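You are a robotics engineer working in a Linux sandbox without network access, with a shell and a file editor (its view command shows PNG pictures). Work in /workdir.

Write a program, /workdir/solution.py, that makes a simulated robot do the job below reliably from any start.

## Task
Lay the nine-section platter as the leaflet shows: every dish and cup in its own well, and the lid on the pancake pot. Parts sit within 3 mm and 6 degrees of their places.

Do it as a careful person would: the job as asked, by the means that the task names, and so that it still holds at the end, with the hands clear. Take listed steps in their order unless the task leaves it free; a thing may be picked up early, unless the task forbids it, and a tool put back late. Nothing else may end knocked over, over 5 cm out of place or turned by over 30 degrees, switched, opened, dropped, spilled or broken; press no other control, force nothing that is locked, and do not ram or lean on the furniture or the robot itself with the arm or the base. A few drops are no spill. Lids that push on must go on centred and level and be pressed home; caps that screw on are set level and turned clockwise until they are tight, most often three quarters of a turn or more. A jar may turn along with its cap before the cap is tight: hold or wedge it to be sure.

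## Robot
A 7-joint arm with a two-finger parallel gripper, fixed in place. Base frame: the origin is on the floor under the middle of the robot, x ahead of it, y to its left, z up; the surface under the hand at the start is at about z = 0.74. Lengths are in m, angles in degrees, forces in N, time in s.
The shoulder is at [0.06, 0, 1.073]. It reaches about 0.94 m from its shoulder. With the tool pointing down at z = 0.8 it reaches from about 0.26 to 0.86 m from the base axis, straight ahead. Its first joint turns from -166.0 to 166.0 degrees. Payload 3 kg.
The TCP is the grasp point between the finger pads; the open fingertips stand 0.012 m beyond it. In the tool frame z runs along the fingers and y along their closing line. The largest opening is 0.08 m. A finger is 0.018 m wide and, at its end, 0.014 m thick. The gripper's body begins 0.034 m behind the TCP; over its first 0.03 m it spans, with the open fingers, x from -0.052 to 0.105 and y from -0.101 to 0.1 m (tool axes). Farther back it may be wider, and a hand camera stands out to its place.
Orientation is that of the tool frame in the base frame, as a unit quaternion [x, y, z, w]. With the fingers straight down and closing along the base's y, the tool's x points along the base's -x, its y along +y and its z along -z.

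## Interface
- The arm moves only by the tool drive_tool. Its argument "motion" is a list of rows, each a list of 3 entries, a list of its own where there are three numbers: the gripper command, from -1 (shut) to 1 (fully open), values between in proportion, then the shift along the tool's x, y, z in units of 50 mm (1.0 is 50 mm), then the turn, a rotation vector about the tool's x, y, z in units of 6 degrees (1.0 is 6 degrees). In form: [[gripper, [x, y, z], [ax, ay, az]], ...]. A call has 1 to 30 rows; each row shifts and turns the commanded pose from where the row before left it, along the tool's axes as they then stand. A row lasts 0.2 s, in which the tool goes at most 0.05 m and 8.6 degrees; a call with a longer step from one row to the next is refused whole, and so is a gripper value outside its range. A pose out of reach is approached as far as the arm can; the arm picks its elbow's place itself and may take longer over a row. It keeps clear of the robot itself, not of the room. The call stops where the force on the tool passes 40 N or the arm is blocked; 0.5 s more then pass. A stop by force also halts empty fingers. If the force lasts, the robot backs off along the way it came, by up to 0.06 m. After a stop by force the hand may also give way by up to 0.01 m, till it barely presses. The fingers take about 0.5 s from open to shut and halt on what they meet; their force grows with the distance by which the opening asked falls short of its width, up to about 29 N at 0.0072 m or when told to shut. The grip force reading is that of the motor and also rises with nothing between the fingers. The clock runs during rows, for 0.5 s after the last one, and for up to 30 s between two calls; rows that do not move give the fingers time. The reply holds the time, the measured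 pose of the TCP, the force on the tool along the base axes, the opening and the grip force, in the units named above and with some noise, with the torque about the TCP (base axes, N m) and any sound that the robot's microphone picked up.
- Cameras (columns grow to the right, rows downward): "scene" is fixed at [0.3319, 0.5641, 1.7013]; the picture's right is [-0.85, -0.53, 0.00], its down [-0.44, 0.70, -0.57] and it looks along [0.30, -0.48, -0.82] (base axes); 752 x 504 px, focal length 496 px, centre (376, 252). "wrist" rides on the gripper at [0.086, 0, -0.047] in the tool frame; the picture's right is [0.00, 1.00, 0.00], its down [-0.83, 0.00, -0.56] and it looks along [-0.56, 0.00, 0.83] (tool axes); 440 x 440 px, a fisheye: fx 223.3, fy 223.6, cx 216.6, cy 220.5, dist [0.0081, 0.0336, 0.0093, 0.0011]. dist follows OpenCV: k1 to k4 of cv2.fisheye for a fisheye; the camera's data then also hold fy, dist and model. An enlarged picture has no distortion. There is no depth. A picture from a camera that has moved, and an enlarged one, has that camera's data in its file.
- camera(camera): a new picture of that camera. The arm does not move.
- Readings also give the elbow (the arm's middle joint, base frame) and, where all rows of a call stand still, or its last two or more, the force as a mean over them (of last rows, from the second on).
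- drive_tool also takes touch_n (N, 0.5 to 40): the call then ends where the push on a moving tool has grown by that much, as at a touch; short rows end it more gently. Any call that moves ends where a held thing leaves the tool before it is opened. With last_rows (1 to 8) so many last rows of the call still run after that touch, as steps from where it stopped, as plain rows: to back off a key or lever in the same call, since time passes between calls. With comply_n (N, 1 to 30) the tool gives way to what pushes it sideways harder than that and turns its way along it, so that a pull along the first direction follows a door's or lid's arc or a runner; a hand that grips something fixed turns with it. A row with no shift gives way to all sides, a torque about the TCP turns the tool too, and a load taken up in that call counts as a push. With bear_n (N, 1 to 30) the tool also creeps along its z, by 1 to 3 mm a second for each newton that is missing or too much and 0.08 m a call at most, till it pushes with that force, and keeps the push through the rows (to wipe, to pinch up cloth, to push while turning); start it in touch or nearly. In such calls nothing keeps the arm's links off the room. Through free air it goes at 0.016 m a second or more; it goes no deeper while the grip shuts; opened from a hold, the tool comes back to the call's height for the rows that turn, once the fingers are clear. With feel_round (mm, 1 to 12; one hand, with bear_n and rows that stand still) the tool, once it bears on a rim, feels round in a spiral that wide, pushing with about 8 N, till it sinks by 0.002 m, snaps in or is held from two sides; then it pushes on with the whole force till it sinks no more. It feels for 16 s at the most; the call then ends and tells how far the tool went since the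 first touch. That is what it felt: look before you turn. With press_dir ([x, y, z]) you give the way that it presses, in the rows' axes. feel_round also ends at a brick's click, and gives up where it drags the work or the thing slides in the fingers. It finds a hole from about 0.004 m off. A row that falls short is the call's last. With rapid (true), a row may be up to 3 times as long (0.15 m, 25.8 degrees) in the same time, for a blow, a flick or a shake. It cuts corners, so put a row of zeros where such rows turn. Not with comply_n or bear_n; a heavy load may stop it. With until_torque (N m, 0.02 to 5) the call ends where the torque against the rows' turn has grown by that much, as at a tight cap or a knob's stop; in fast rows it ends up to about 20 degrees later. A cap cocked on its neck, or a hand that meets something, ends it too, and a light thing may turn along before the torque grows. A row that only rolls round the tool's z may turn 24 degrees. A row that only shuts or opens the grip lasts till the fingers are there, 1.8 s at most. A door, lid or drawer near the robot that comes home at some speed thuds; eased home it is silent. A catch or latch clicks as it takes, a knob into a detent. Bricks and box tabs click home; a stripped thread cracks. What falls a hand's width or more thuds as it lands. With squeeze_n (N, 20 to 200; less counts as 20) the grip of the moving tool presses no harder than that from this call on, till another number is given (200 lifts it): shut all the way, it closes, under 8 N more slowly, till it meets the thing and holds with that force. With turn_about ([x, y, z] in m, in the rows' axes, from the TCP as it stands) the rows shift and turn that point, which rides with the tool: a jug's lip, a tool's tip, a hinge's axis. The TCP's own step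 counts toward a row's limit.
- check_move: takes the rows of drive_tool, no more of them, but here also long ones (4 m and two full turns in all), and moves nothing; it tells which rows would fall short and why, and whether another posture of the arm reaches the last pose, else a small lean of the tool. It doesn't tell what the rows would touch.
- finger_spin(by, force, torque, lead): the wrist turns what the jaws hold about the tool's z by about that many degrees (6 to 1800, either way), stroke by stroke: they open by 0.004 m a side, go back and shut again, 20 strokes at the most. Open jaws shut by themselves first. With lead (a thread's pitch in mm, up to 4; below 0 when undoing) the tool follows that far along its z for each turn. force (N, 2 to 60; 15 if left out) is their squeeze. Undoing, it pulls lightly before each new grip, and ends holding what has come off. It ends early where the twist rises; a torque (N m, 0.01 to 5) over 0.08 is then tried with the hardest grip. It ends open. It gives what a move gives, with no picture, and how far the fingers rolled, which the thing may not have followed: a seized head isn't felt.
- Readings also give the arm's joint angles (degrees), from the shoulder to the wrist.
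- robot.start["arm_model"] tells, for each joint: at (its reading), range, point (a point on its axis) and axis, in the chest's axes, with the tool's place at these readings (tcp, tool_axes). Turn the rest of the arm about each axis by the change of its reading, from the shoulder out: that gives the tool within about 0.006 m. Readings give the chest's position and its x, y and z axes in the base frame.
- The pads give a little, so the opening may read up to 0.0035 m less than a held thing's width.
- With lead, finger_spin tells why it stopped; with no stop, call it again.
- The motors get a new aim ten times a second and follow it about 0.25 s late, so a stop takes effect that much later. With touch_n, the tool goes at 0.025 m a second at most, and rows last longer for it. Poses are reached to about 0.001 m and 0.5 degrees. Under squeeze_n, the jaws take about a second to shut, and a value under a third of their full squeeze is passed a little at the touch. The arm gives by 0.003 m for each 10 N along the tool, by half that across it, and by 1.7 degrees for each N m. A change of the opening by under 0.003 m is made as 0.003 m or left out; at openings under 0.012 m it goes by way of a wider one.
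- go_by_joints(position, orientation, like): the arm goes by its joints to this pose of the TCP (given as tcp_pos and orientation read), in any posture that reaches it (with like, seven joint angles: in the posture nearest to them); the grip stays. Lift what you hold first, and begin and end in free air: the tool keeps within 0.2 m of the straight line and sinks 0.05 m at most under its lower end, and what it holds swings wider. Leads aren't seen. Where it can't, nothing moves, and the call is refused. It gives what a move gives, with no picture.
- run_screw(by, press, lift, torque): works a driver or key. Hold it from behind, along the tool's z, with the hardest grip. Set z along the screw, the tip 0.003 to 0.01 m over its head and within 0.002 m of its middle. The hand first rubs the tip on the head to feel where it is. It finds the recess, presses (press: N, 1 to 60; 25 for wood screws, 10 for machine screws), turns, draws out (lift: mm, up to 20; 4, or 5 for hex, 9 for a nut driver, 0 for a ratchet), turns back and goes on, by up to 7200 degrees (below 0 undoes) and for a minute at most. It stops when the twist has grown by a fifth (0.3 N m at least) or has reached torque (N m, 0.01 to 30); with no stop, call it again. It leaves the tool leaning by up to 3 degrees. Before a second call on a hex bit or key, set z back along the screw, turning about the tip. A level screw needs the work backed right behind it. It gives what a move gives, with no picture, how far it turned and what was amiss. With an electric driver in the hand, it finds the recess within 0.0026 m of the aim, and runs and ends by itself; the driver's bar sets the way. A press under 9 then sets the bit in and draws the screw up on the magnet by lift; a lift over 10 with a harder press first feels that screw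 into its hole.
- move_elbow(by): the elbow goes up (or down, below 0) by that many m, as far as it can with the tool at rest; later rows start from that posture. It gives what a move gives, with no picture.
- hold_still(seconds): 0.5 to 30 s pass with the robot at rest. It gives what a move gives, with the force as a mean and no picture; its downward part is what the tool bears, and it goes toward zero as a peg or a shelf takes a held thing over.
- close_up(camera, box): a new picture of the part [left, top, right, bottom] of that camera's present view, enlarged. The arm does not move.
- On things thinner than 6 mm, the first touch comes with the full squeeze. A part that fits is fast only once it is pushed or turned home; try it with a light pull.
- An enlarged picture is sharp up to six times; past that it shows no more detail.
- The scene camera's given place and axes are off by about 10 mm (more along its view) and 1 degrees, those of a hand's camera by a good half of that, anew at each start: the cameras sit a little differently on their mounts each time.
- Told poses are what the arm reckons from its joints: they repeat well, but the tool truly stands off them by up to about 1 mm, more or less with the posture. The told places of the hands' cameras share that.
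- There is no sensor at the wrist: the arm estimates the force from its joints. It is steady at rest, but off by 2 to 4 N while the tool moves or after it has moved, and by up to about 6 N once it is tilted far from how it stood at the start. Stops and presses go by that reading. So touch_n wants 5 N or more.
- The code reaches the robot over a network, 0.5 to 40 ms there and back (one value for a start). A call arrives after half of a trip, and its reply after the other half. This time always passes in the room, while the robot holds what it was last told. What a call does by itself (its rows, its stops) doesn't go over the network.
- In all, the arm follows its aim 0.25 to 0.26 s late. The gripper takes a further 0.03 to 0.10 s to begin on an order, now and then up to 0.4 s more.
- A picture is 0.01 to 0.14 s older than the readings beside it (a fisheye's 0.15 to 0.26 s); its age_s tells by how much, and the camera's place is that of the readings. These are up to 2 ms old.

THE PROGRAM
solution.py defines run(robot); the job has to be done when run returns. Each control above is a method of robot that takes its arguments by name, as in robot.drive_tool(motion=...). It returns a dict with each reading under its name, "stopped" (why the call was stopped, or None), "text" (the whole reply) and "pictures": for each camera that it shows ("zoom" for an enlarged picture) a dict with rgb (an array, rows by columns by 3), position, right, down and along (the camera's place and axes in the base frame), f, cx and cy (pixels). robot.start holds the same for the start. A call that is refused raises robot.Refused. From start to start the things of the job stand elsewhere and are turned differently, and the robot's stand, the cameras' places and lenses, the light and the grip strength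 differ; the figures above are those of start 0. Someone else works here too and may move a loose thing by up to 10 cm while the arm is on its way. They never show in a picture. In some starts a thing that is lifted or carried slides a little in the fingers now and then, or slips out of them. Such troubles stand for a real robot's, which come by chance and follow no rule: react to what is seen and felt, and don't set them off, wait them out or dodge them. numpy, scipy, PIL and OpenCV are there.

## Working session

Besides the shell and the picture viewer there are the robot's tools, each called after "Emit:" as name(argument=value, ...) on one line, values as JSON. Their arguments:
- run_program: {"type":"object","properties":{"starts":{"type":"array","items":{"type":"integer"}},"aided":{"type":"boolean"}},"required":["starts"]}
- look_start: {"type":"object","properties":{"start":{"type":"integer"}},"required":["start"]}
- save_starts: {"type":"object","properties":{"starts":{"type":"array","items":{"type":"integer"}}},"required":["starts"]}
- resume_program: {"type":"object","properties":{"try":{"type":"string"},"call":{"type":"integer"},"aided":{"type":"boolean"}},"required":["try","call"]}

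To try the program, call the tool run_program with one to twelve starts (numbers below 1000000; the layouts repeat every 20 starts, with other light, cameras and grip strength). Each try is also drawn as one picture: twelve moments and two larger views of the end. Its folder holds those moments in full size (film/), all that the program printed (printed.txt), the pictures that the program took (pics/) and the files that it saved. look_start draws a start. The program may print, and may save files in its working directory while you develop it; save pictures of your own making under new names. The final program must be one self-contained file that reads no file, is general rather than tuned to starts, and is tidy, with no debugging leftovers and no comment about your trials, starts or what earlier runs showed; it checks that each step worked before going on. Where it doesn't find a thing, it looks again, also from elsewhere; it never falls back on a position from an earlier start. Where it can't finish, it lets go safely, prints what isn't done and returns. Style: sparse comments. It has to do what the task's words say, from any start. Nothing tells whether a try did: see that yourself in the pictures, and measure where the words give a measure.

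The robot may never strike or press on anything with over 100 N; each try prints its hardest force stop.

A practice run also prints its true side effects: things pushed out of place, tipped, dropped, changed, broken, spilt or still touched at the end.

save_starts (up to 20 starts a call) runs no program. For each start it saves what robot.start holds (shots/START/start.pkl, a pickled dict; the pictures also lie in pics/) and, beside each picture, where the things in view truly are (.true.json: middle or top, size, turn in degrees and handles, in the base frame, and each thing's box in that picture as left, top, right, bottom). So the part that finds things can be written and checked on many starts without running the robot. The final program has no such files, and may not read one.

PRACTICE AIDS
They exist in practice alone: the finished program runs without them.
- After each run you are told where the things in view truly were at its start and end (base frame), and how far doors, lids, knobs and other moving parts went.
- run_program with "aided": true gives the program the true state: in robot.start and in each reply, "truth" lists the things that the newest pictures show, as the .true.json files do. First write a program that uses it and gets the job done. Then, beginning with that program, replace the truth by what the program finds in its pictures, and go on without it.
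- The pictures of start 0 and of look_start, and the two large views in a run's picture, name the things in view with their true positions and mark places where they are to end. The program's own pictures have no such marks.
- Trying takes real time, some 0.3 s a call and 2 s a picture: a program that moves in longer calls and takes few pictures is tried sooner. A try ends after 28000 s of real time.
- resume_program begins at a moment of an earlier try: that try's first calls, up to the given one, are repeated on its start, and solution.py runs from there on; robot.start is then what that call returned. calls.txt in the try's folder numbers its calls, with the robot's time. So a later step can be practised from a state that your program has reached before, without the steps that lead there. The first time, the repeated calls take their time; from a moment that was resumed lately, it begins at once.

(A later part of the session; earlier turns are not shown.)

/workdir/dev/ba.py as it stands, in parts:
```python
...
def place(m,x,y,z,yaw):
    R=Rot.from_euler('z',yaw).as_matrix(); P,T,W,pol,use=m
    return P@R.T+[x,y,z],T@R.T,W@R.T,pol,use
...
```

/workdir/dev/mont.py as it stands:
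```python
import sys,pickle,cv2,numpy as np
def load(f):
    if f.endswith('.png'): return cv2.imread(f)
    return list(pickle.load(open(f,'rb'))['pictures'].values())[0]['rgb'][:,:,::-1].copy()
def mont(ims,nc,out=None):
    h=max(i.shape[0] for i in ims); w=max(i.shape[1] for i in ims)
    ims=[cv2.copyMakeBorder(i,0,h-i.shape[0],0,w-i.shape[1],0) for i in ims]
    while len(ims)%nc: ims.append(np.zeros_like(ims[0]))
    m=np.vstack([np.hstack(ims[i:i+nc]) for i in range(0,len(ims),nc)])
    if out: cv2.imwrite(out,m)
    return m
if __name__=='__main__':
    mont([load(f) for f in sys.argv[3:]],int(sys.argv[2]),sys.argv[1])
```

Emit:
run_program(starts=[0], aided=true)

```text
start 0: the program ran to its end; ended at 85 s after 97 calls; force stops 0; side effects: none; picture: runs/005_start0/film.png
truly, at the start (base frame, m): lacquer platter middle [0.587, 0.015, 0.751], turned -22.0 degrees; carrot dish middle [0.633, -0.379, 0.759], turned -92.0 degrees; cucumber dish middle [0.733, 0.447, 0.759], turned -80.0 degrees; beef dish middle [0.725, -0.383, 0.759], turned -92.0 degrees; egg yolk dish middle [0.642, 0.432, 0.759], turned 100.0 degrees; cabbage dish middle [0.73, -0.273, 0.759], turned 88.0 degrees; shrimp dish middle [0.752, 0.339, 0.759], turned 100.0 degrees; mushroom dish middle [0.638, -0.269, 0.759], turned -92.0 degrees; pepper dish middle [0.661, 0.323, 0.759], turned -80.0 degrees; mustard cup middle [0.534, -0.24, 0.761], turned -2.0 degrees; chilli paste cup middle [0.535, 0.439, 0.761], turned 10.0 degrees; pesto cup middle [0.562, 0.281, 0.761], turned 10.0 degrees; bean paste cup middle [0.527, -0.4, 0.761], turned -2.0 degrees; pancake pot middle [0.53, -0.32, 0.764], turned -2.0 degrees; pancake pot lid middle [0.548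, 0.36, 0.759], turned 10.0 degrees
truly, at the end (base frame, m): lacquer platter middle [0.587, 0.015, 0.751], turned -22.0 degrees; carrot dish middle [0.633, -0.379, 0.759], turned -92.0 degrees; cucumber dish middle [0.655, 0.043, 0.765], turned -67.0 degrees; beef dish middle [0.725, -0.383, 0.759], turned -92.0 degrees; egg yolk dish middle [0.584, 0.422, 0.759], turned 100.0 degrees; cabbage dish middle [0.73, -0.273, 0.759], turned 88.0 degrees; shrimp dish middle [0.693, 0.329, 0.759], turned 100.0 degrees; mushroom dish middle [0.638, -0.269, 0.759], turned -92.0 degrees; pepper dish middle [0.603, 0.313, 0.759], turned -80.0 degrees; mustard cup middle [0.534, -0.24, 0.761], turned -2.0 degrees; chilli paste cup middle [0.476, 0.429, 0.761], turned 10.0 degrees; pesto cup middle [0.533, 0.144, 0.767], turned 23.0 degrees; pancake pot middle [0.586, 0.016, 0.77], turned -2.0 degrees; pancake pot lid middle [0.587, 0.015, 0.798], turned 0.0 degrees; grey topping tray middle [0.625, -0.324, 0.747], turned -92.0 degrees; platter leaflet middle [0.915, -0.159, 0.873], turned -91.0 degrees
3] [ 0.23  0.11 -0.11] stopped in row 6: the force on the tool changed by as much as was asked; the commanded pose now lies on the row's line, as far along as the tool got [9.6, 26.6, -7.1, 130.5, 8.6, 23.4, -4.5] [-0.6, -1.0, 2.1] 0.0576 64.4
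t: 64.4
tcp_pos: [0.5876, 0.0138, 0.7908]
orientation: [0.001, 1.0, 0.002, -0.001]
wrist_force: [-0.6, -1.0, 2.1]
moment
jaws 0.064 0.0636 0.0 [0.0, -0.9, 1.1] None [0.5876, 0.0138, 0.7908]
go [0.5875 0.0135 0.85  ] 0 0 err [ 0.  -0.5 -0.4] [0.23 0.11 0.34] None [10.7, 18.3, -8.9, 131.8, 5.9, 30.4, -3.2] [0.0, 0.3, 1.3] 0.0636 66.9
{'name': 'pancake pot', 'centre': [0.586, 0.016, 0.77], 'size': [0.058, 0.058, 0.04], 'yaw': -3.0, 'tilt': 0, 'foot_top_z': [0.75, 0.79]}
go [0.5875 0.013  0.85  ] 0 0 err [0.  0.1 0.5] [-0.23 -0.11 -0.23] None [11.1, 18.1, -9.3, 132.0, 5.3, 30.1, -2.1] [0.8, -0.1, 1.1] 0.0636 67.8
jaws 0.032 0.0315 0.0 [0.7, -0.1, 1.1] None [0.5875, 0.0131, 0.8505]
go [0.4905 0.3493 0.85  ] 9.6 0 err [-0.8  0.1  0.1] [0.1  0.12 0.16] None [36.8, 21.2, 2.2, 126.6, -1.3, 32.3, 30.3] [0.5, -0.1, -0.7] 0.0315 71.8
go [0.4905 0.3493 0.773 ] 9.6 0 err [ 0.5 -0.5  0. ] [0.1  0.12 0.16] None [37.0, 31.8, 1.8, 124.5, -2.0, 23.7, 30.6] [1.4, 0.3, 0.3] 0.0315 73.3
jaws 0 0.0165 28.8 [1.6, -0.4, 1.8] None [0.4912, 0.3486, 0.7733]
go [0.4905 0.3493 0.823 ] 9.6 0 err [-0.4 -0.1 -1.2] [-0.22 -0.13  0.04] None [37.1, 24.9, 1.9, 126.1, -2.0, 29.0, 30.9] [0.4, -0.5, -1.1] 0.0165 76.4
go [0.5875 0.0135 0.823 ] 0 0 err [-1.5  0.1 -1.1] [ 0.   -0.11 -0.34] None [7.0, 21.8, -5.1, 131.9, 4.2, 26.4, -1.2] [-0.2, 0.8, 0.5] 0.0165 79.5
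go [0.5875 0.0135 0.83  ] 0 0 err [ 0.8 -0.6  0.7] [0.34 0.23 0.23] None [6.5, 20.8, -4.8, 131.4, 4.5, 28.1, -2.2] [-1.5, -0.1, 0.2] 0.0165 80.5
go [0.5875 0.0135 0.808 ] 0 0 err [0.4 0.5 3.8] [ 0.   -0.11  0.23] stopped in row 6: the force on the tool changed by as much as was asked; the commanded pose now lies on the row's line, as far along as the tool got [6.7, 23.4, -4.7, 131.3, 4.4, 25.3, -1.8] [0.4, 0.3, 1.9] 0.0165 82.4
t: 82.4
tcp_pos: [0.5879, 0.014, 0.8118]
orientation: [-0.002, 1.0, 0.0, 0.001]
wrist_force: [0.4, 0.3, 1.9]
moment: [-0
jaws 0.024 0.0245 0.2 [0.9, 0.3, 1.0] None [0.5879, 0.014, 0.8118]
go [0.5875 0.0135 0.85  ] 0 0 err [-0.3  0.2  0.2] [-0.34  0.11 -0.11] None [7.5, 18.0, -5.7, 131.9, 3.0, 30.3, -0.4] [-0.2, 0.0, 1.1] 0.0245 84.9
{'name': 'pancake pot lid', 'centre': [0.587, 0.015, 0.798], 'size': [0.058, 0.058, 0.031], 'yaw': 0.0, 'tilt': 0, 'foot_top_z': [0.783, 0.814]}
```

```bash
cd /workdir/runs/005_start0; grep -v -e '^t:' -e '^tcp' -e '^orient' -e '^wrist' -e '^mom' printed.txt | sed 's/the commanded pose now.*tool got//; s/\[[-0-9., ]*\] \(\[[-0-9., ]*\] [0-9.]* [0-9.]*\)$/\1/' | cut -c1-190 | head -48; python3 ../../dev/mont.py ../../pics/a.png 4 t1.pkl d2.pkl d2z.pkl d4.pkl c2z.pkl c4.pkl p2z.pkl p4.pkl l2z.pkl l4.pkl l4z.pkl l6.pkl
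```

```text
jaws 0.022 0.0222 0.0 [0.0, -0.1, 0.0] None [0.398, 0.0109, 1.0482]
go [0.4916 0.3498 0.83  ] 99.6 0 err [-0.1 -0.2  0.2] [-0.06 -0.25  0.06] None [1.1, 0.5, 1.3] 0.0222 5.2
go [0.4916 0.3498 0.759 ] 99.6 0 err [-0.6  0.  -0.2] [-0.01  0.16  0.06] None [0.6, 0.0, -0.1] 0.0222 6.8
jaws 0 0.0029 29.0 [0.6, -0.2, -0.1] None [0.4912, 0.3497, 0.7588]
go [0.4325 0.3398 0.759 ] 99.6 0 err [ 0.6 -0.4 -0.2] [0.16 0.01 0.06] None [0.0, 0.5, 1.2] 0.0029 10.0
jaws 0.022 0.0219 0.0 [-0.2, 1.0, 1.0] None [0.4331, 0.3394, 0.7588]
go [0.4325 0.3398 0.83  ] 99.6 0 err [-0.2 -0.3  0. ] [0.16 0.01 0.06] None [0.5, 0.0, 0.1] 0.0219 12.7
{'name': 'cucumber dish', 'centre': [0.675, 0.437, 0.759], 'size': [0.079, 0.055, 0.03], 'yaw': -80.0, 'tilt': 0, 'foot_top_z': [0.744, 0.774]} {'name': 'cream topping tray', 'centre': [0.58
go [0.4323 0.3395 0.85  ] 99.6 0 err [-0.6  0.7  0.2] [-0.24 -0.1  -0.36] None [1.3, -0.6, 0.2] 0.0219 13.6
jaws 0.069 0.0693 0.1 [1.6, -0.6, -0.3] None [0.4317, 0.3403, 0.8501]
go [0.6755 0.4363 0.85  ] 99.6 0 err [ 0.2 -0.9 -0.1] [-0.09  0.07 -0.03] None [0.3, -0.1, -0.6] 0.0693 17.2
go [0.6755 0.4363 0.774 ] 99.6 0 err [-0.4  0.3 -0.2] [ 0.    0.   -0.03] None [0.4, -0.4, 1.2] 0.0693 18.7
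jaws 0 0.0547 29.4 [0.4, -0.5, 1.1] None [0.675, 0.4365, 0.7738]
go [0.6755 0.4363 0.824 ] 99.6 0 err [ 0.8 -0.3  0.1] [ 0.07  0.09 -0.03] None [0.9, 0.2, -1.9] 0.0547 21.5
go [0.6567 0.0423 0.824 ] 112.6 0 err [-0.  -0.3 -0.8] [ 0.13 -0.22  0.24] None [0.3, 0.3, -0.6] 0.0547 25.2
go [0.6567 0.0423 0.7965] 112.6 0 err [0.2 0.5 0.2] [-0.1   0.06 -0.33] None [-0.3, 0.6, -0.1] 0.0547 26.3
go [0.6567 0.0423 0.7745] 112.6 0 err [ 0.1  0.4 16.2] [-0.1   0.06  0.24] stopped in row 4: the force on the tool changed by as much as was asked;  [-0.5, -0.4, 1.0] 0.0547 27.6
jaws 0.061 0.0606 0.1 [0.2, -0.4, 1.0] None [0.6568, 0.0427, 0.7907]
go [0.6567 0.0423 0.85  ] 112.6 0 err [-0.  -0.4  0.4] [-0.06 -0.1  -0.27] None [0.3, -0.3, -0.3] 0.0606 30.2
{'name': 'cucumber dish', 'centre': [0.655, 0.043, 0.765], 'size': [0.079, 0.055, 0.03], 'yaw': -67.0, 'tilt': 0, 'foot_top_z': [0.75, 0.78]}
go [0.6567 0.0419 0.85  ] 112.6 0 err [ 0.1  0.2 -0.2] [0.16 0.03 0.24] None [0.7, 0.3, -0.4] 0.0606 31.1
jaws 0.048 0.0477 0.1 [0.7, 0.3, -0.4] None [0.6568, 0.0421, 0.8498]
go [0.5035 0.2703 0.85  ] 9.6 0 err [-0.4 -0.3  0. ] [ 0.35 -0.09 -0.2 ] None [0.5, 0.2, 0.0] 0.0477 36.2
go [0.5035 0.2703 0.774 ] 9.6 0 err [0.1 0.1 0.1] [-0.47  0.08 -0.08] None [0.8, -0.5, -0.1] 0.0477 37.7
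jaws 0 0.0331 28.9 [0.9, -0.6, -0.1] None [0.5036, 0.2704, 0.7741]
go [0.5035 0.2703 0.824 ] 9.6 0 err [-0.1 -0.   0.3] [-0.09 -0.35  0.38] None [1.7, 0.5, -0.8] 0.0331 40.5
go [0.5337 0.1427 0.824 ] 22.6 0 err [-0.5 -0.5 -1.1] [ 0.2   0.16 -0.11] None [0.7, -0.5, 0.5] 0.0331 42.5
go [0.5337 0.1427 0.7965] 22.6 0 err [-0.1  0.7  0.4] [-0.22 -0.04 -0.23] None [-0.2, -0.1, 0.8] 0.0331 43.6
go [0.5337 0.1427 0.7745] 22.6 0 err [0.  0.3 5.7] [ 0.31  0.18 -0.11] stopped in row 6: the force on the tool changed by as much as was asked;  [-0.2, -1.6, 2.0] 0.0331 45.4
jaws 0.04 0.0401 0.0 [0.5, -1.3, 0.4] None [0.5337, 0.1429, 0.7802]
go [0.5337 0.1427 0.85  ] 22.6 0 err [-0.4  0.7 -0.6] [-0.22 -0.04  0.36] None [0.0, 0.8, -0.8] 0.0401 48.2
{'name': 'pesto cup', 'centre': [0.533, 0.144, 0.767], 'size': [0.034, 0.034, 0.034], 'yaw': 23.0, 'tilt': 0, 'foot_top_z': [0.75, 0.784]}
go [0.5333 0.1434 0.85  ] 22.6 0 err [ 0.2 -0.3  0.5] [-0.22 -0.04 -0.23] None [0.1, 0.9, -1.3] 0.0401 49.2
jaws 0.07200000000000001 0.072 0.0 [0.0, 0.8, -1.2] None [0.5335, 0.1431, 0.8504]
go [ 0.5305 -0.3207  0.85  ] 0 0 err [ 0.7 -0.6 -1.7] [ 0.23 -0.11  0.34] None [0.4, 0.3, -0.1] 0.072 54.0
go [ 0.5305 -0.3207  0.785 ] 0 0 err [ 0.4  0.4 -0.4] [ 0.23 -0.11 -0.11] None [0.0, 0.6, 0.4] 0.072 55.5
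jaws 0 0.0576 28.8 [0.1, 0.6, 0.7] None [0.531, -0.3202, 0.7848]
go [ 0.5305 -0.3207  0.835 ] 0 0 err [0.  0.3 0.1] [ 0.11  0.23 -0.11] None [-0.1, -0.8, -1.4] 0.0576 58.3
go [0.5875 0.0135 0.835 ] 0 0 err [-1.  -0.5 -0.4] [ 0.   -0.46  0.34] None [0.1, 1.3, -0.5] 0.0576 61.5
go [0.5875 0.0135 0.8075] 0 0 err [ 0.1 -0.1 -0.6] [-0.34 -0.11 -0.23] None [0.7, 0.3, -0.2] 0.0576 62.6
go [0.5875 0.0135 0.7855] 0 0 err [0.1 0.3 5.3] [ 0.23  0.11 -0.11] stopped in row 6: the force on the tool changed by as much as was asked;  [-0.6, -1.0, 2.1] 0.0576 64.4
jaws 0.064 0.0636 0.0 [0.0, -0.9, 1.1] None [0.5876, 0.0138, 0.7908]
go [0.5875 0.0135 0.85  ] 0 0 err [ 0.  -0.5 -0.4] [0.23 0.11 0.34] None [0.0, 0.3, 1.3] 0.0636 66.9
{'name': 'pancake pot', 'centre': [0.586, 0.016, 0.77], 'size': [0.058, 0.058, 0.04], 'yaw': -3.0, 'tilt': 0, 'foot_top_z': [0.75, 0.79]}
go [0.5875 0.013  0.85  ] 0 0 err [0.  0.1 0.5] [-0.23 -0.11 -0.23] None [0.8, -0.1, 1.1] 0.0636 67.8
jaws 0.032 0.0315 0.0 [0.7, -0.1, 1.1] None [0.5875, 0.0131, 0.8505]
go [0.4905 0.3493 0.85  ] 9.6 0 err [-0.8  0.1  0.1] [0.1  0.12 0.16] None [0.5, -0.1, -0.7] 0.0315 71.8
go [0.4905 0.3493 0.773 ] 9.6 0 err [ 0.5 -0.5  0. ] [0.1  0.12 0.16] None [1.4, 0.3, 0.3] 0.0315 73.3
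```

View /workdir/pics/a.png

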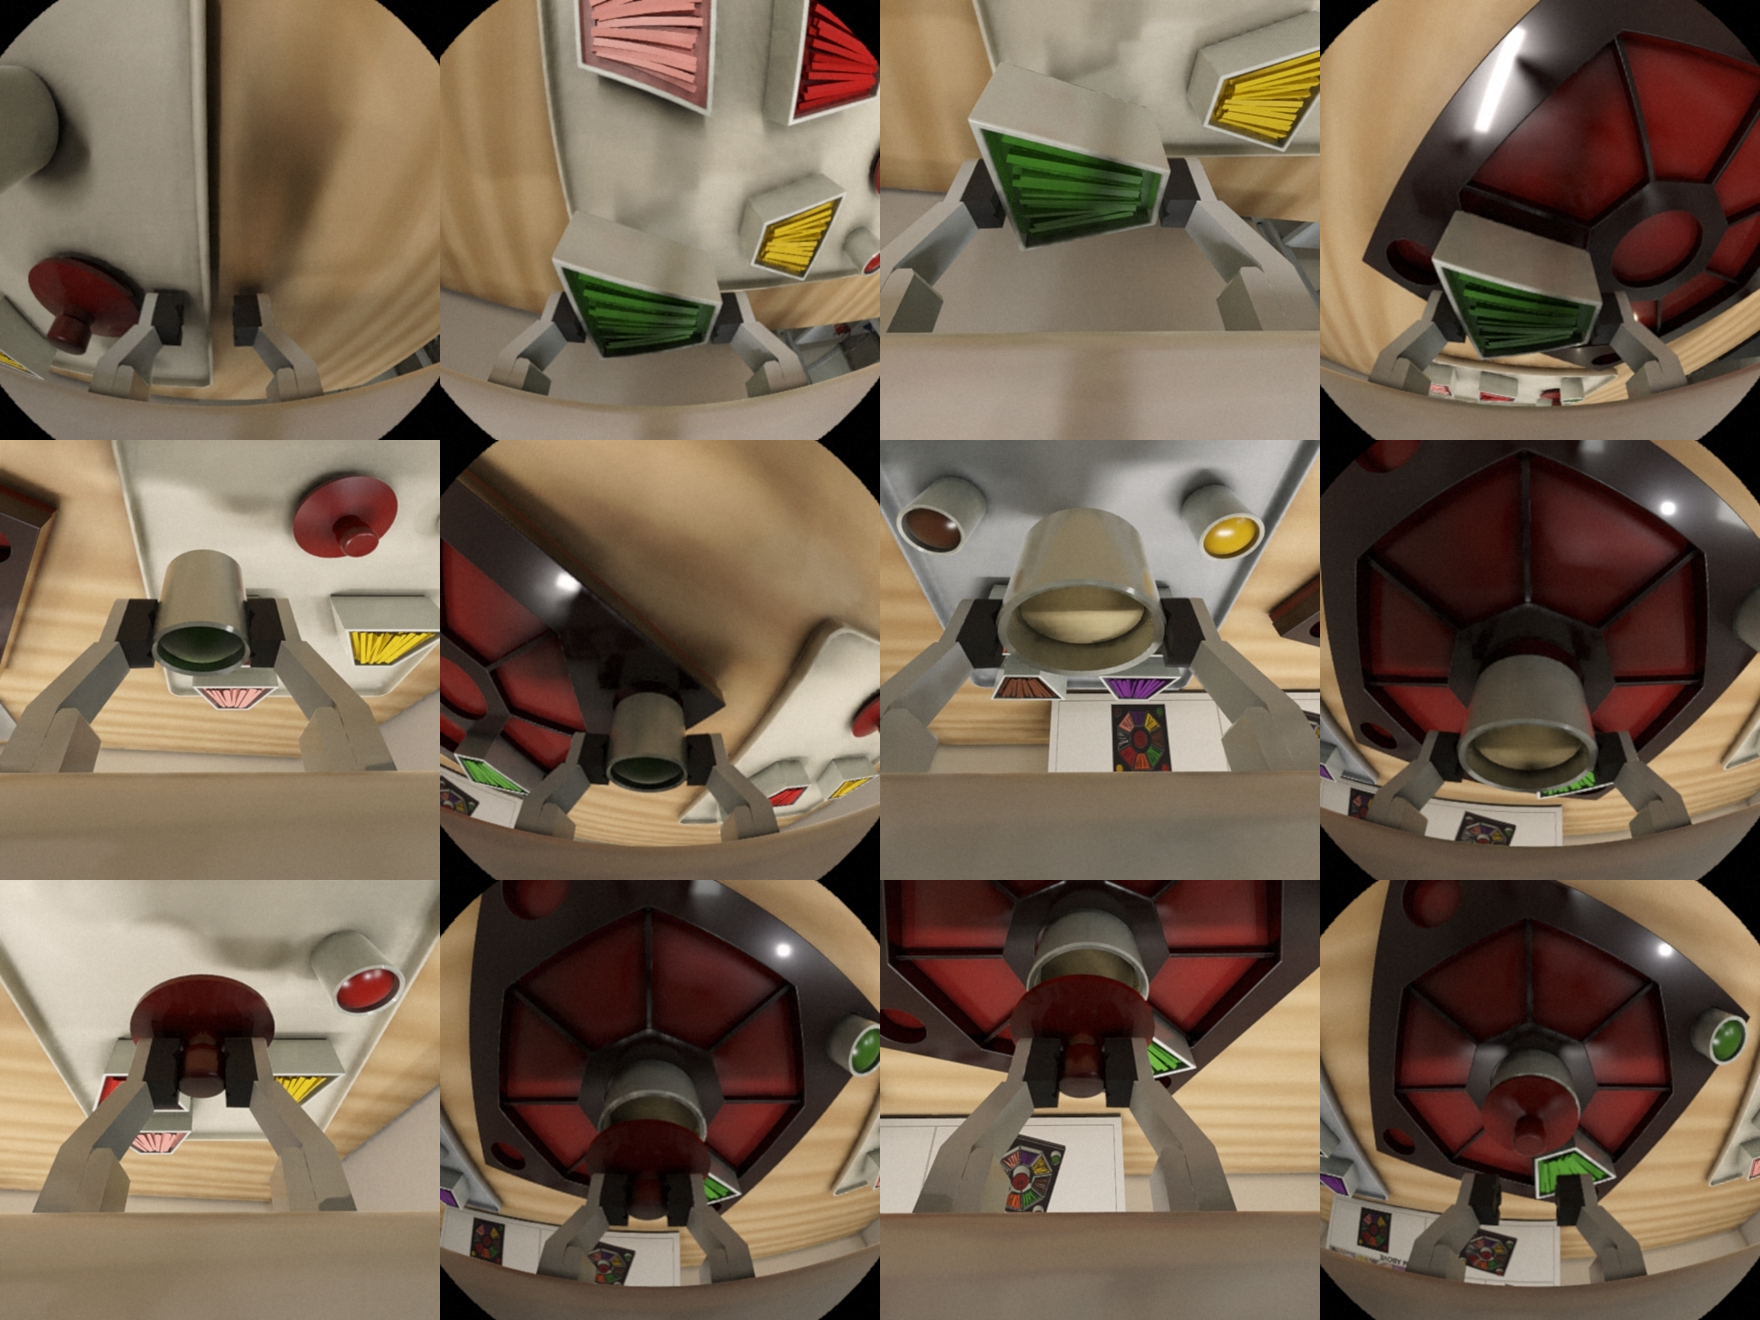

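```bash
cd /workdir; mkdir -p src; cat > src/a_geometry.py <<'E'
"""Lays the nine-section platter: eight dishes, four cups, the pancake pot and its lid."""
import itertools

import cv2
import numpy as np
from scipy.ndimage import gaussian_filter1d
from scipy.spatial.transform import Rotation

TABLE = 0.74
TRAY_FLOOR = TABLE + 0.004
WELL_FLOOR = 0.010
UP = np.array([0.0, 0.0, 1.0])


# Poses are 4 x 4 matrices; angles are in degrees.

def pose(at=(0, 0, 0), turn=(0, 0, 0)):
    m = np.eye(4)
    m[:3, :3] = Rotation.from_rotvec(turn, degrees=True).as_matrix()
    m[:3, 3] = at
    return m


def flat(x, y, z, yaw=0.0):
    return pose((x, y, z), (0, 0, yaw))


def inverse(m):
    return np.linalg.inv(m)


def apply(m, points):
    return np.asarray(points) @ m[:3, :3].T + m[:3, 3]


def turn_of(m):
    return Rotation.from_matrix(m[:3, :3]).as_rotvec(degrees=True)


def yaw_of(m):
    return np.degrees(np.arctan2(m[1, 0], m[0, 0]))


def tilt_of(m):
    return np.degrees(np.arccos(np.clip(m[2, 2], -1, 1)))


def shifted(m, by):
    return pose(by) @ m


def at_height(m, z):
    return shifted(m, (0, 0, z - m[2, 3]))


def levelled(m, z=None):
    return flat(m[0, 3], m[1, 3], m[2, 3] if z is None else z, yaw_of(m))


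def apart(a, b):
    return np.linalg.norm(a[:2, 3] - b[:2, 3])


def wrap(angle, period=360.0):
    return (angle + period / 2) % period - period / 2


def heading(angle):
    return np.array([np.cos(np.radians(angle)), np.sin(np.radians(angle)), 0.0])


def polygon(apothem, sides, centre=(0, 0)):
    angles = (np.arange(sides) + 0.5) * 2 * np.pi / sides
    return np.c_[np.cos(angles), np.sin(angles)] * apothem / np.cos(np.pi / sides) + centre


def rectangle(x, y):
    return np.array([(x, y), (-x, y), (-x, -y), (x, -y)])


def trapezoid(half_depth, half_width):
    flare = half_depth * np.tan(np.pi / 8)
    return np.array([(half_depth, -half_width - flare), (half_depth, half_width + flare),
                     (-half_depth, half_width - flare), (-half_depth, flare - half_width)])


class Prism:
    """A convex outline drawn up from one height to another."""

    def __init__(self, outline, low, high):
        sides = np.roll(outline, -1, 0) - outline
        out = np.c_[sides[:, 1], -sides[:, 0]] / np.linalg.norm(sides, axis=1)[:, None]
        self.outline = outline
        self.normals = np.vstack([np.c_[out, np.zeros(len(out))], UP, -UP])
        self.offsets = np.r_[(out * outline).sum(1), high, -low]
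        self.corners = np.vstack([np.c_[outline, np.full(len(outline), z)] for z in (low, high)])

    def distance(self, where, points):
        return (apply(inverse(where), points) @ self.normals.T - self.offsets).max(-1)

    def hides(self, where, eye, points, margin):
        local = inverse(where)
        eye = apply(local, eye)
        slope = (apply(local, points) - eye) @ self.normals.T
        with np.errstate(divide="ignore", invalid="ignore"):
            t = (self.offsets + margin - self.normals @ eye) / slope
        return np.where(slope < 0, t, 0).max(1).clip(0) < np.where(slope >= 0, t, 1).min(1).clip(None, 1)


# An edge is sought in one colour channel, as a rise (+1) or a fall (-1) going outward; 0 is any change.
WHITE, WARM, RED = range(3)
ALWAYS, WALL_HIDDEN, WALL_SEEN = range(3)
EDGE = np.dtype([("at", float, 3), ("along", float, 3), ("out", float, 3), ("wall", float, 3),
                 ("channel", int), ("sign", int), ("when", int), ("key", bool)])


def edges(outline, z, channel, sign, spacing, when=ALWAYS, hollow=False, key=False, ends=0.002):
    parts = []
    for a, b in zip(outline, np.roll(outline, -1, 0)):
        length = np.linalg.norm(b - a)
        count = max(1, round((length - 2 * ends) / spacing))
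        steps = ends + (np.arange(count) + 0.5) / count * (length - 2 * ends)
        part = np.zeros(count, EDGE)
        part["along"] = np.r_[b - a, 0] / length
        part["at"] = np.r_[a, z] + steps[:, None] * part["along"]
        part["out"] = np.cross(part["along"], UP)
        part["wall"] = -part["out"] if hollow else part["out"]
        part["channel"], part["sign"], part["when"], part["key"] = channel, sign, when, key
        parts.append(part)
    return np.concatenate(parts)


def circle(radius, z, channel, sign, count=48, centre=(0, 0), **options):
    return edges(polygon(radius, count, centre), z, channel, sign, 1.0, ends=0.0, **options)


class Shape:
    """A thing's model, with the origin in the middle of its foot."""

    def __init__(self, outline, height, lines, period, foot=None, width=0.0, depth=0.0, filling=None):
        self.body = Prism(outline, 0.0, height)
        self.height, self.period, self.width, self.depth = height, period, width, depth
        self.edges = np.concatenate(lines)
        self.edges_in_air = np.concatenate(lines + ([] if foot is None else [foot]))
        self.filling = filling
        self.radius = np.linalg.norm(outline, axis=1).max()


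def patch(outline, z, scales=(0.25, 0.45, 0.65)):
    points = edges(outline, z, WHITE, 0, 0.006, ends=0.0)["at"]
    return np.vstack([points * (s, s, 1) for s in scales])


def round_vessel(outer, inner, height, level, depth):
    lines = [circle(inner, height, WHITE, 1, key=True), circle(outer, height, WHITE, -1)]
    return Shape(polygon(outer, 16), height, lines, 0, circle(outer, 0, WHITE, 0, when=WALL_SEEN),
                 2 * outer, depth, patch(polygon(inner, 16), level))


DISH_OUTSIDE, DISH_INSIDE = trapezoid(0.0275, 0.02805), trapezoid(0.02505, 0.02545)
DISH = Shape(DISH_OUTSIDE, 0.030,
             [edges(DISH_INSIDE, 0.030, WHITE, 1, 0.0025, key=True), edges(DISH_OUTSIDE, 0.030, WHITE, -1, 0.0025)],
             360, edges(DISH_OUTSIDE, 0, WHITE, 0, 0.0025, WALL_SEEN), 0.055, 0.0135, patch(DISH_INSIDE, 0.027))
CUP = round_vessel(0.0171, 0.0149, 0.034, 0.031, 0.017)
POT = round_vessel(0.0291, 0.0259, 0.040, 0.032, 0.011)
LID = Shape(polygon(0.029, 16), 0.031, [circle(0.029, 0.010, RED, -1, 64, key=True)], 0, None,
            0.0175, 0.014, patch(polygon(0.029, 16), 0.012, (0.55, 0.7, 0.85)))
CORNER_WELL = 0.0991
PLATTER = Shape(rectangle(0.128, 0.128), 0.023, [
    edges(rectangle(0.128, 0.128), 0.023, WARM, 1, 0.005, WALL_HIDDEN, key=True, ends=0.004),
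    edges(polygon(0.1040, 8), 0.023, WARM, -1, 0.005, WALL_HIDDEN, hollow=True, key=True, ends=0.005),
    edges(polygon(0.0457, 8), 0.017, WARM, 1, 0.005, WALL_HIDDEN, key=True, ends=0.004),
    circle(0.0303, 0.017, WARM, -1, 32, when=WALL_HIDDEN, hollow=True, key=True),
    *[circle(0.0182, 0.023, WARM, -1, 24, c, when=WALL_HIDDEN, hollow=True, key=True)
      for c in rectangle(CORNER_WELL, CORNER_WELL)]], 90)
TRAY = Shape(rectangle(0.155, 0.125), 0.014,
             [edges(rectangle(0.155, 0.125), 0.013, WARM, 1, 0.006, key=True, ends=0.025)], 180)
E
cat > src/b_vision.py <<'E'


HAND = Prism(rectangle(0.033, 0.102), -0.12, -0.033)
FINGER = Prism(rectangle(0.010, 0.015), -0.034, 0.012)


class View:
    """A wrist picture, with the hand's pose and opening as they were read beside it."""

    def __init__(self, picture, tool, opening, mount):
        self.lens, self.tool, self.mount = picture, tool, mount
        self.told = np.eye(4)
        axes = np.c_[picture["right"], picture["down"], picture["along"]]
        self.told[:3, :3], self.told[:3, 3] = Rotation.from_matrix(axes).as_matrix(), picture["position"]
        self.rgb = picture["rgb"].astype(np.float32)
        r, g, b = cv2.split(self.rgb)
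        self.channels = cv2.merge([self.rgb.min(2), r - b, r - 1.3 * g, self.rgb.mean(2)])
        self.hand = [(HAND, tool)] + [(FINGER, tool @ pose((0, s * (opening / 2 + 0.016), 0))) for s in (-1, 1)]

    @property
    def camera(self):
        return self.told @ self.mount

    def project(self, points, camera=None):
        local = apply(inverse(self.camera if camera is None else camera), points)
        radius = np.hypot(local[..., 0], local[..., 1]) + 1e-12
        angle = np.arctan2(radius, local[..., 2])
        lens = self.lens
        if "dist" in lens:
            scale = angle * np.polyval([*lens["dist"][::-1], 1.0], angle ** 2) / radius
        else:
            scale = 1 / np.maximum(local[..., 2], 1e-6)
        return local[..., :2] * scale[..., None] * (lens["f"], lens.get("fy", lens["f"])) \
            + (lens["cx"] - 0.5, lens["cy"] - 0.5)

    def inside(self, pixels):
        height, width = self.rgb.shape[:2]
        off = np.abs(pixels - (width / 2, height / 2))
        inside = (off < (width / 2 - 5, height / 2 - 5)).all(-1)
        return inside & (np.linalg.norm(off, axis=-1) < 0.53 * width) if "dist" in self.lens else inside

    def sees(self, points, blockers=()):
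        seen = self.inside(self.project(points))
        eye = self.camera[:3, 3]
        for body, where in self.hand:
            seen &= ~body.hides(where, eye, points, 0.0)
        for body, where in blockers:
            seen &= ~body.hides(where, eye, points, 0.002)
        return seen

    def sample(self, image, pixels):
        pixels = np.clip(pixels, -10, 2000).astype(np.float32)
        return cv2.remap(image, pixels[..., 0], pixels[..., 1], cv2.INTER_LINEAR, borderMode=cv2.BORDER_REPLICATE)

    def visible_edges(self, lines, where, blockers):
        points = apply(where, lines["at"])
        sight = self.camera[:3, 3] - points
        facing = (lines["wall"] @ where[:3, :3].T * sight).sum(1) > 0
        shown = (lines["when"] == ALWAYS) | ((lines["when"] == WALL_SEEN) == facing)
        return lines[shown & self.sees(points, blockers)]

    def trace(self, lines, where, reach):
        """Looks across each model edge for the picture's edge: its pixel, normal, offset and weight."""
        pixels = self.project(apply(where, lines["at"]))
        along = self.project(apply(where, lines["at"] + 1e-4 * lines["along"])) - pixels
        along /= np.linalg.norm(along, axis=1)[:, None] + 1e-12
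        normal = along[:, ::-1] * (-1, 1)
        outward = self.project(apply(where, lines["at"] + 1e-4 * lines["out"])) - pixels
        normal *= np.where((normal * outward).sum(1) < 0, -1, 1)[:, None]
        steps = np.arange(-reach - 2.5, reach + 2.6, 0.5)
        across = pixels[:, None] + normal[:, None] * steps[:, None]
        profile = sum(self.sample(self.channels, across + k * along[:, None]) for k in (-1.5, 0, 1.5)) / 3
        rows = np.arange(len(lines))
        slope = 2 * gaussian_filter1d(profile[rows, :, lines["channel"]], 1.4, axis=1, order=1)
        slope = np.where(lines["sign"][:, None] == 0, np.abs(slope), slope * lines["sign"][:, None])
        peaks = (slope[:, 1:-1] >= slope[:, :-2]) & (slope[:, 1:-1] > slope[:, 2:]) & (np.abs(steps[1:-1]) <= reach)
        merit = np.where(peaks, slope[:, 1:-1] * np.exp(-0.5 * (steps[1:-1] / reach) ** 2), 0)
        best = merit.argmax(1) + 1
        before, peak, after = (slope[rows, best + k] for k in (-1, 0, 1))
        offset = steps[best] + np.clip(0.25 * (before - after) / np.minimum(before - 2 * peak + after, -1e-6), -.5, .5)
        contrast = np.where(merit.max(1) > 0, peak, 0) / (profile[rows, best, 3] + 40)
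        weight = np.where(contrast > 0.012, contrast ** 2 / (contrast ** 2 + 0.04 ** 2), 0)
        return pixels + normal * offset[:, None], normal, offset, weight

    def support(self, lines, where, blockers=()):
        """How many of the model's key edge points are in sight, and how many of them lie on an edge."""
        lines = self.visible_edges(lines[lines["key"]], where, blockers)
        if not len(lines):
            return 0, 0.0
        _, _, offset, weight = self.trace(lines, where, 2.5)
        return len(lines), float((np.minimum(1.0, 2 * weight) * np.exp(-(offset / 1.2) ** 4)).sum())


def agreement(views, lines, where, blockers=()):
    counts = np.sum([view.support(lines, where, blockers) for view in views], axis=0)
    return counts[1] / max(counts[0], min(60, 0.6 * lines["key"].sum()))


def fit(views, lines, guess, freedom, reaches, blockers=(), pivot=np.eye(4), mount_freedom=None):
    """Moves a model onto the pictures' edges.

    freedom holds the expected shifts and turns along the axes of guess @ pivot. With mount_freedom
    the camera's mount is fitted too, and changed in place.
    """
    spread = np.r_[freedom, [] if mount_freedom is None else mount_freedom]
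    x = np.zeros(len(spread))
    mount = views[0].mount.copy()

    def model(x):
        x = x * spread
        where = guess @ pivot @ pose(x[:3], x[3:6]) @ inverse(pivot)
        return where, mount @ pose(x[6:9], x[9:]) if len(x) > 6 else mount

    for reach in reaches:
        where = model(x)[0]
        found = []
        for view in views:
            seen = view.visible_edges(lines, where, blockers)
            if len(seen):
                found.append((view, seen["at"], *view.trace(seen, where, reach)))
        if not found:
            break

        def misfit(x):
            where, mount = model(x)
            return np.concatenate([((view.project(apply(where, at), view.told @ mount) - pixel) * normal).sum(1)
                                   for view, at, pixel, normal, _, _ in found])

        error = misfit(x)
        weight = np.concatenate([f[-1] for f in found])
        slopes = np.stack([(misfit(x + 1e-3 * e) - error) / 1e-3 for e in np.eye(len(x))], 1)
        step = np.zeros(len(x))
        for scale in (1.0, 0.6, 0.35, 0.25, 0.25, 0.25):
            w = weight / (1 + ((error + slopes @ step) / (scale * reach)) ** 2)
            step = -np.linalg.solve(slopes.T @ (slopes * w[:, None]) + np.eye(len(x)), slopes.T @ (w * error) + x)
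        x = x + step
        if mount_freedom is not None:
            views[0].mount[:] = model(x)[1]
    return model(x)[0]


def candidates(view, shape, foot_z, centre, radius, yaws=None, count=4):
    """The best places for a level shape within radius of centre, from a map of the picture seen from above."""
    lines = shape.edges[shape.edges["key"]]
    top = lines["at"][:, 2].max()
    cell = 0.003 if shape.radius > 0.1 else 0.0015
    half = int(shape.radius / cell) + 2
    steps = np.arange(-int(radius / cell) - half, int(radius / cell) + half + 1) * cell
    ground = np.stack(np.broadcast_arrays(centre[0] + steps[None], centre[1] + steps[:, None], foot_z + top), -1)
    pixels = view.project(ground)
    image = cv2.GaussianBlur(view.sample(view.channels, pixels), (0, 0), 0.9)
    gx, gy = (cv2.Sobel(image[..., lines["channel"][0]], cv2.CV_32F, *d, scale=1 / 8) for d in ((1, 0), (0, 1)))
    scale = view.inside(pixels) / (np.hypot(gx, gy) + 0.025 * (image[..., 3] + 40))
    gx, gy = (gx * scale).astype(np.float32), (gy * scale).astype(np.float32)
    if shape.period == 0:
        yaws = [0.0]
    elif yaws is None:
        yaws = np.arange(0, shape.period, 1.5 if shape.radius > 0.1 else 5.0)
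    best, best_yaw = np.full(gx.shape, -1.0), np.zeros(gx.shape)
    for yaw in yaws:
        turn = flat(0, 0, 0, yaw)
        columns, rows = np.round(apply(turn, lines["at"])[:, :2] / cell + half).astype(int).T
        kernel = np.zeros((2 * half + 1, 2 * half + 1, 2), np.float32)
        np.add.at(kernel, (rows, columns), apply(turn, lines["out"])[:, :2] * lines["sign"][:, None] / len(lines))
        score = cv2.filter2D(gx, -1, kernel[..., 0].copy()) + cv2.filter2D(gy, -1, kernel[..., 1].copy())
        best_yaw[score > best] = yaw
        best = np.maximum(best, score)
    best[np.hypot(steps[None], steps[:, None]) > radius] = -1
    places = []
    for _ in range(count):
        row, column = np.unravel_index(best.argmax(), best.shape)
        if best[row, column] < 0.2:
            break
        places.append((float(best[row, column]), flat(*ground[row, column, :2], foot_z, best_yaw[row, column])))
        best[np.hypot(steps[None] - steps[column], steps[:, None] - steps[row]) < 0.4 * shape.radius] = -1
    return places


def colour(view, shape, where, blockers=()):
    """The filling's colour, as logarithms of its ratios to the white rim's."""
    rim = shape.edges[shape.edges["key"]]
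    medians = []
    for points in (shape.filling, rim["at"] + 0.0012 * rim["out"]):
        points = apply(where, points)
        points = points[view.sees(points, blockers)]
        if len(points) < 8:
            return None
        medians.append(np.median(view.sample(view.rgb, view.project(points)[None])[0], axis=0))
    return np.log((medians[0] + 8) / (medians[1] + 8))
E
cat > dev/lib.py <<'E'
import pickle, glob, json, sys, os
for f in sorted(glob.glob('/workdir/src/[a-y]_*.py')): exec(compile(open(f).read(),f,'exec'))
np.set_printoptions(precision=2,suppress=True,linewidth=170)
from mont import mont
def toolpose(r):
    m=np.eye(4); m[:3,:3]=Rotation.from_quat(r['orientation']).as_matrix(); m[:3,3]=r['tcp_pos']; return m
def loadview(f,mount):
    r=pickle.load(open(f,'rb')) if isinstance(f,str) else f
    v=View(list(r['pictures'].values())[-1],toolpose(r),r['width'],mount); v.reply=r; return v
def show(m): return '[%.1f %.1f %.1f] yaw %.2f tilt %.2f'%(*(m[:3,3]*1000),yaw_of(m),tilt_of(m))
def overlay(v,items,scale=2,gamma=0.7):
    im=cv2.resize((255*(v.rgb[:,:,::-1]/255)**gamma).astype(np.uint8),None,fx=scale,fy=scale,interpolation=cv2.INTER_CUBIC)
    for it in items:
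        lines,where=it[:2]; seen=v.visible_edges(lines,where,it[2] if len(it)>2 else ())
        if not len(seen): continue
        _,_,off,w=v.trace(seen,where,2.5)
        for q,o,ww in zip((v.project(apply(where,seen['at']))+0.5)*scale-0.5,off,w):
            cv2.circle(im,(int(q[0]*16),int(q[1]*16)),16,(0,255,0) if ww>0.3 and abs(o)<1 else (255,0,255),-1,cv2.LINE_AA,4)
    return im
E
cat > dev/t1.py <<'E'
from lib import *
import time
mount=np.eye(4)
D='runs/004_start0/'
views=[loadview(D+f'p{i}.pkl',mount) for i in (0,1,2,3,4,5,7)]
t=time.time(); c=candidates(views[0],PLATTER,TABLE,(0.6,0.0),0.3); print([(round(s,2),show(m)) for s,m in c],time.time()-t)
P=fit(views,PLATTER.edges,c[0][1],[.01,.01,.0002,.05,.05,3],[10,8,6,4,3,2,2],mount_freedom=[.006]*3+[.7]*3); print(time.time()-t)
print(show(P),mount[:3,3]*1000,turn_of(mount),[round(agreement([v],PLATTER.edges,P),2) for v in views])
for v in views: print('  ',show(fit([v],PLATTER.edges,P,[.01,.01,.001,.2,.2,3],[4,3,2,2])))
pickle.dump((mount,P),open('dev/m0.pkl','wb'))
D='runs/005_start0/'
ims=[]
for k,sh,dz in [('d',DISH,0.030),('c',CUP,0.030),('p',POT,0.041),('l',LID,0.029)]:
    for n in ['1','2','2z','3','3z','4','4z','5']:
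        v=loadview(D+k+n+'.pkl',mount)
        g=pose((0,0,dz))@pose(turn=(180,0,0))@flat(0,0,0,90)
        piv=pose((0,0,dz))
        H=fit([v],sh.edges_in_air,v.tool@g,[.0007,.004,.004,5,1,1] if 1 else 0,[8,6,4,3,2,2],pivot=piv)
        rel=inverse(v.tool@g)@H
        s=f'{k}{n:3s} hand {rel[:3,3]*1000} {turn_of(rel)} q={agreement([v],sh.edges,H):.2f}'
        if n[0] in '345':
            bl=[(sh.body,H)]
            Q=fit([v],PLATTER.edges,P,[.01,.01,.001,.2,.2,3],[5,4,3,2,2],bl); r2=inverse(Q)@H
            s+=f' | platter {show(Q)} q={agreement([v],PLATTER.edges,Q,bl):.2f} | rel r={np.hypot(*r2[:2,3])*1000:.1f} a={np.degrees(np.arctan2(r2[1,3],r2[0,3])):.1f} z={r2[2,3]*1000:.1f}'
            if n=='5' and k=='d' or n=='4' and k=='c': ims.append(overlay(v,[(sh.edges_in_air,H),(PLATTER.edges,Q,bl)]))
        print(s)
mont(ims,2,'pics/a.png')
E
python3 dev/t1.py
```

```text
Traceback (most recent call last):
  File "/workdir/dev/t1.py", line 5, in <module>
    views=[loadview(D+f'p{i}.pkl',mount) for i in (0,1,2,3,4,5,7)]
           ~~~~~~~~^^^^^^^^^^^^^^^^^^^^^
  File "/workdir/dev/lib.py", line 9, in loadview
    v=View(list(r['pictures'].values())[-1],toolpose(r),r['width'],mount); v.reply=r; return v
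                                            ~~~~~~~~^^^
  File "/workdir/dev/lib.py", line 6, in toolpose
    m=np.eye(4); m[:3,:3]=Rotation.from_quat(r['orientation']).as_matrix(); m[:3,3]=r['tcp_pos']; return m
                                             ~^^^^^^^^^^^^^^^
KeyError: 'orientation'
```

```bash
cd /workdir; cat > dev/t0.py <<'E'
from lib import *
r=pickle.load(open('runs/004_start0/p1.pkl','rb')); print({k:v for k,v in r.items() if k not in('truth','pictures')})
np.set_printoptions(precision=4)
for s in range(0,20,3):
    r=pickle.load(open(f'shots/{s}/start.pkl','rb')); v=loadview(r,np.eye(4)); m=inverse(v.tool)@v.told
    print(s,m[:3,3],m[:3,2],m[:3,0],v.lens['f'],v.lens['cx'],v.lens['cy'],v.lens['dist'],v.rgb.shape)
E
python3 dev/t0.py
```

```text
{'stopped': None, 'text': 'taken', 'taken': ''}
0 [ 0.0858 -0.0001 -0.0476] [-0.5625  0.0001  0.8268] [-0.      1.     -0.0002] 223.3 216.6 220.5 [0.0081 0.0336 0.0093 0.0011] (440, 440, 3)
3 [ 0.0855  0.0001 -0.0475] [-0.563   0.0001  0.8265] [0.0004 1.     0.0001] 223.3 216.6 220.5 [0.0081 0.0336 0.0093 0.0011] (440, 440, 3)
6 [ 0.0859 -0.0003 -0.0473] [-0.5605  0.0018  0.8282] [ 0.0019  1.     -0.0009] 223.3 216.6 220.5 [0.0081 0.0336 0.0093 0.0011] (440, 440, 3)
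9 [ 0.0856 -0.0001 -0.0476] [-0.5632  0.0012  0.8263] [ 0.0015  1.     -0.0004] 223.3 216.6 220.5 [0.0081 0.0336 0.0093 0.0011] (440, 440, 3)
12 [ 0.0855 -0.0002 -0.0479] [-0.5627  0.001   0.8267] [ 0.0001  1.     -0.0011] 223.3 216.6 220.5 [0.0081 0.0336 0.0093 0.0011] (440, 440, 3)
15 [ 0.0857 -0.0002 -0.0474] [-0.5619 -0.0011  0.8272] [-0.001   1.      0.0006] 223.3 216.6 220.5 [0.0081 0.0336 0.0093 0.0011] (440, 440, 3)
18 [ 0.0855  0.0002 -0.0476] [-0.5626 -0.0002  0.8267] [-0.0016  1.     -0.0008] 223.3 216.6 220.5 [0.0081 0.0336 0.0093 0.0011] (440, 440, 3)
```

```bash
cd /workdir; python3 - <<'E'
s=open('dev/lib.py').read()
a=s.index('def loadview'); b=s.index('def show')
s=s[:a]+'''NOM=np.eye(4); NOM[:3,:3]=np.c_[[0,1,0],[-0.82687,0,-0.5624],[-0.5624,0,0.82687]]; NOM[:3,3]=(0.0857,0,-0.0475)
def loadview(f,mount,width=0.08):
    r=pickle.load(open(f,'rb')) if isinstance(f,str) else f
    p=list(r['pictures'].values())[-1]; v=View(p,np.eye(4),width,mount)
    v=View(p,v.told@inverse(NOM),width,mount); v.reply=r; return v
'''+s[b:]
open('dev/lib.py','w').write(s)
s=open('dev/t1.py').read()
s=s.replace("v=loadview(D+k+n+'.pkl',mount)","v=loadview(D+k+n+'.pkl',mount,sh.width+0.014*(n=='1'))")
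open('dev/t1.py','w').write(s)
E
python3 dev/t1.py
```

```text
[(0.74, '[582.0 9.0 740.0] yaw 67.50 tilt 0.00'), (0.21, '[507.0 42.0 740.0] yaw 67.50 tilt 0.00')] 0.4226679801940918
0.5111560821533203
[587.4 13.5 740.0] yaw 67.61 tilt 0.03 [3.74 1.12 2.77] [0.12 0.06 0.21] [np.float64(0.91), np.float64(0.97), np.float64(0.94), np.float64(0.96), np.float64(0.97), np.float64(0.96), np.float64(0.91)]
   [587.5 13.4 739.9] yaw 67.60 tilt 0.07
   [587.5 13.5 740.0] yaw 67.62 tilt 0.03
   [587.1 13.6 740.2] yaw 67.59 tilt 0.06
   [587.4 13.7 739.6] yaw 67.54 tilt 0.07
   [587.2 13.5 739.7] yaw 67.54 tilt 0.12
   [587.5 13.4 740.2] yaw 67.69 tilt 0.09
   [587.7 13.4 739.8] yaw 67.61 tilt 0.03
d1   hand [ 0.77 -0.85  1.36] [ 0.4  -0.19  0.26] q=0.99
d2   hand [ 0.23 -0.38  1.4 ] [ 0.45 -0.21  0.29] q=1.00
d2z  hand [0.2  0.06 1.3 ] [ 0.58 -0.33  0.43] q=0.99
d3   hand [0.36 0.44 1.16] [ 0.96 -0.33  0.6 ] q=0.89 | platter [587.5 12.5 740.4] yaw 68.22 tilt 0.07 q=0.88 | rel r=75.7 a=-44.9 z=54.0
d3z  hand [ 0.26 -0.32  1.35] [ 0.27 -0.49  0.  ] q=0.87 | platter [587.6 12.6 740.6] yaw 68.20 tilt 0.06 q=0.90 | rel r=75.4 a=-45.6 z=54.1
d4   hand [0.46 0.89 1.02] [ 1.25 -0.31  0.83] q=0.83 | platter [587.2 13.2 740.5] yaw 67.62 tilt 0.11 q=0.86 | rel r=76.1 a=-43.8 z=27.2
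d4z  hand [ 0.23 -0.44  1.43] [ 0.27 -0.41  0.04] q=0.97 | platter [587.2 13.3 740.6] yaw 67.63 tilt 0.09 q=0.87 | rel r=75.7 a=-44.8 z=27.5
d5   hand [0.55 1.33 0.91] [ 1.56 -0.33  1.  ] q=0.75 | platter [587.2 13.1 740.7] yaw 67.63 tilt 0.08 q=0.83 | rel r=76.2 a=-43.6 z=20.8
c1   hand [ 0.22  2.16 -1.04] [0.33 0.31 0.  ] q=0.99
c2   hand [ 0.24  4.65 -1.77] [ 1.03 -0.04 -0.  ] q=0.88
c2z  hand [ 0.19  4.65 -1.67] [ 1.03 -0.32 -0.  ] q=0.81
c3   hand [0.17 2.89 0.68] [3.34 0.14 0.  ] q=0.84 | platter [589.4 13.4 740.2] yaw 68.15 tilt 0.12 q=0.73 | rel r=140.6 a=44.2 z=53.4
c3z  hand [ 0.3   4.47 -1.64] [ 0.79 -0.59 -0.  ] q=0.78 | platter [589.6 13.8 740.4] yaw 68.34 tilt 0.08 q=0.51 | rel r=140.3 a=43.6 z=50.7
c4   hand [-0.05  2.92  0.62] [3.25 0.24 0.01] q=0.83 | platter [587.7 13.1 740.4] yaw 67.58 tilt 0.11 q=0.59 | rel r=141.5 a=43.8 z=27.3
c4z  hand [-0.09  3.15  0.59] [3.44 0.44 0.01] q=0.71 | platter [588.3 13.5 740.4] yaw 67.78 tilt 0.06 q=0.40 | rel r=141.4 a=43.8 z=27.1
c5   hand [-0.71  3.71  0.18] [3.57 1.03 0.03] q=0.80 | platter [587.7 13.1 740.6] yaw 67.72 tilt 0.07 q=0.43 | rel r=141.3 a=43.5 z=9.6
p1   hand [ 0.9   1.71 -0.56] [ 1.24 -0.05 -0.  ] q=0.82
p2   hand [ 0.49  1.92 -0.54] [ 1.6  -0.45 -0.01] q=0.85
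p2z  hand [ 0.46  1.92 -0.44] [ 1.34 -0.54 -0.01] q=0.84
p3   hand [ 0.51  1.56 -0.49] [ 1.17 -0.53 -0.01] q=0.91 | platter [587.1 13.9 740.5] yaw 67.63 tilt 0.09 q=0.82 | rel r=1.9 a=-114.2 z=52.7
p3z  hand [ 0.47  1.31 -0.31] [ 0.95 -0.56 -0.  ] q=0.88 | platter [587.1 13.9 741.0] yaw 67.57 tilt 0.09 q=0.64 | rel r=1.7 a=-121.8 z=52.4
p4   hand [ 0.46  1.46 -0.35] [ 1.22 -0.46 -0.  ] q=0.92 | platter [586.8 13.6 740.4] yaw 67.69 tilt 0.10 q=0.79 | rel r=2.1 a=-92.3 z=25.4
p4z  hand [ 0.45  1.44 -0.29] [ 1.08 -0.55 -0.01] q=0.88 | platter [586.5 13.7 740.8] yaw 67.46 tilt 0.15 q=0.74 | rel r=2.5 a=-91.2 z=25.0
p5   hand [ 0.53  1.77 -0.22] [ 1.67 -0.61 -0.01] q=0.80 | platter [586.6 13.6 740.7] yaw 67.88 tilt 0.16 q=0.65 | rel r=2.4 a=-68.6 z=8.9
l1   hand [-0.16  0.03  0.66] [ 0.4  -0.05 -0.  ] q=0.84
l2   hand [0.37 0.57 0.3 ] [ 4.83 -0.44 -0.02] q=0.88
l2z  hand [0.3  0.41 0.64] [ 4.82 -0.43 -0.02] q=0.90
l3   hand [ 0.19 -0.72 -0.57] [1.62 0.11 0.  ] q=0.69 | platter [586.8 13.6 740.3] yaw 67.62 tilt 0.18 q=0.78 | rel r=1.5 a=121.5 z=52.1
l3z  hand [ 0.21 -0.38  1.09] [ 4.28 -0.31 -0.01] q=0.71 | platter [586.5 13.7 740.9] yaw 67.77 tilt 0.13 q=0.71 | rel r=1.1 a=128.9 z=53.1
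l4   hand [ 0.26 -0.65 -0.41] [ 1.67 -0.1  -0.  ] q=0.69 | platter [587.1 13.7 740.4] yaw 67.63 tilt 0.14 q=0.79 | rel r=0.8 a=-139.2 z=61.0
l4z  hand [ 0.25 -0.41  1.25] [ 4.25 -0.4  -0.01] q=0.70 | platter [586.9 13.6 741.0] yaw 67.74 tilt 0.12 q=0.77 | rel r=1.0 a=-114.4 z=62.1
l5   hand [ 0.45 -0.43 -0.2 ] [ 2.04 -0.54 -0.01] q=0.74 | platter [586.9 13.7 740.6] yaw 67.66 tilt 0.13 q=0.74 | rel r=0.5 a=-135.6 z=42.1
```

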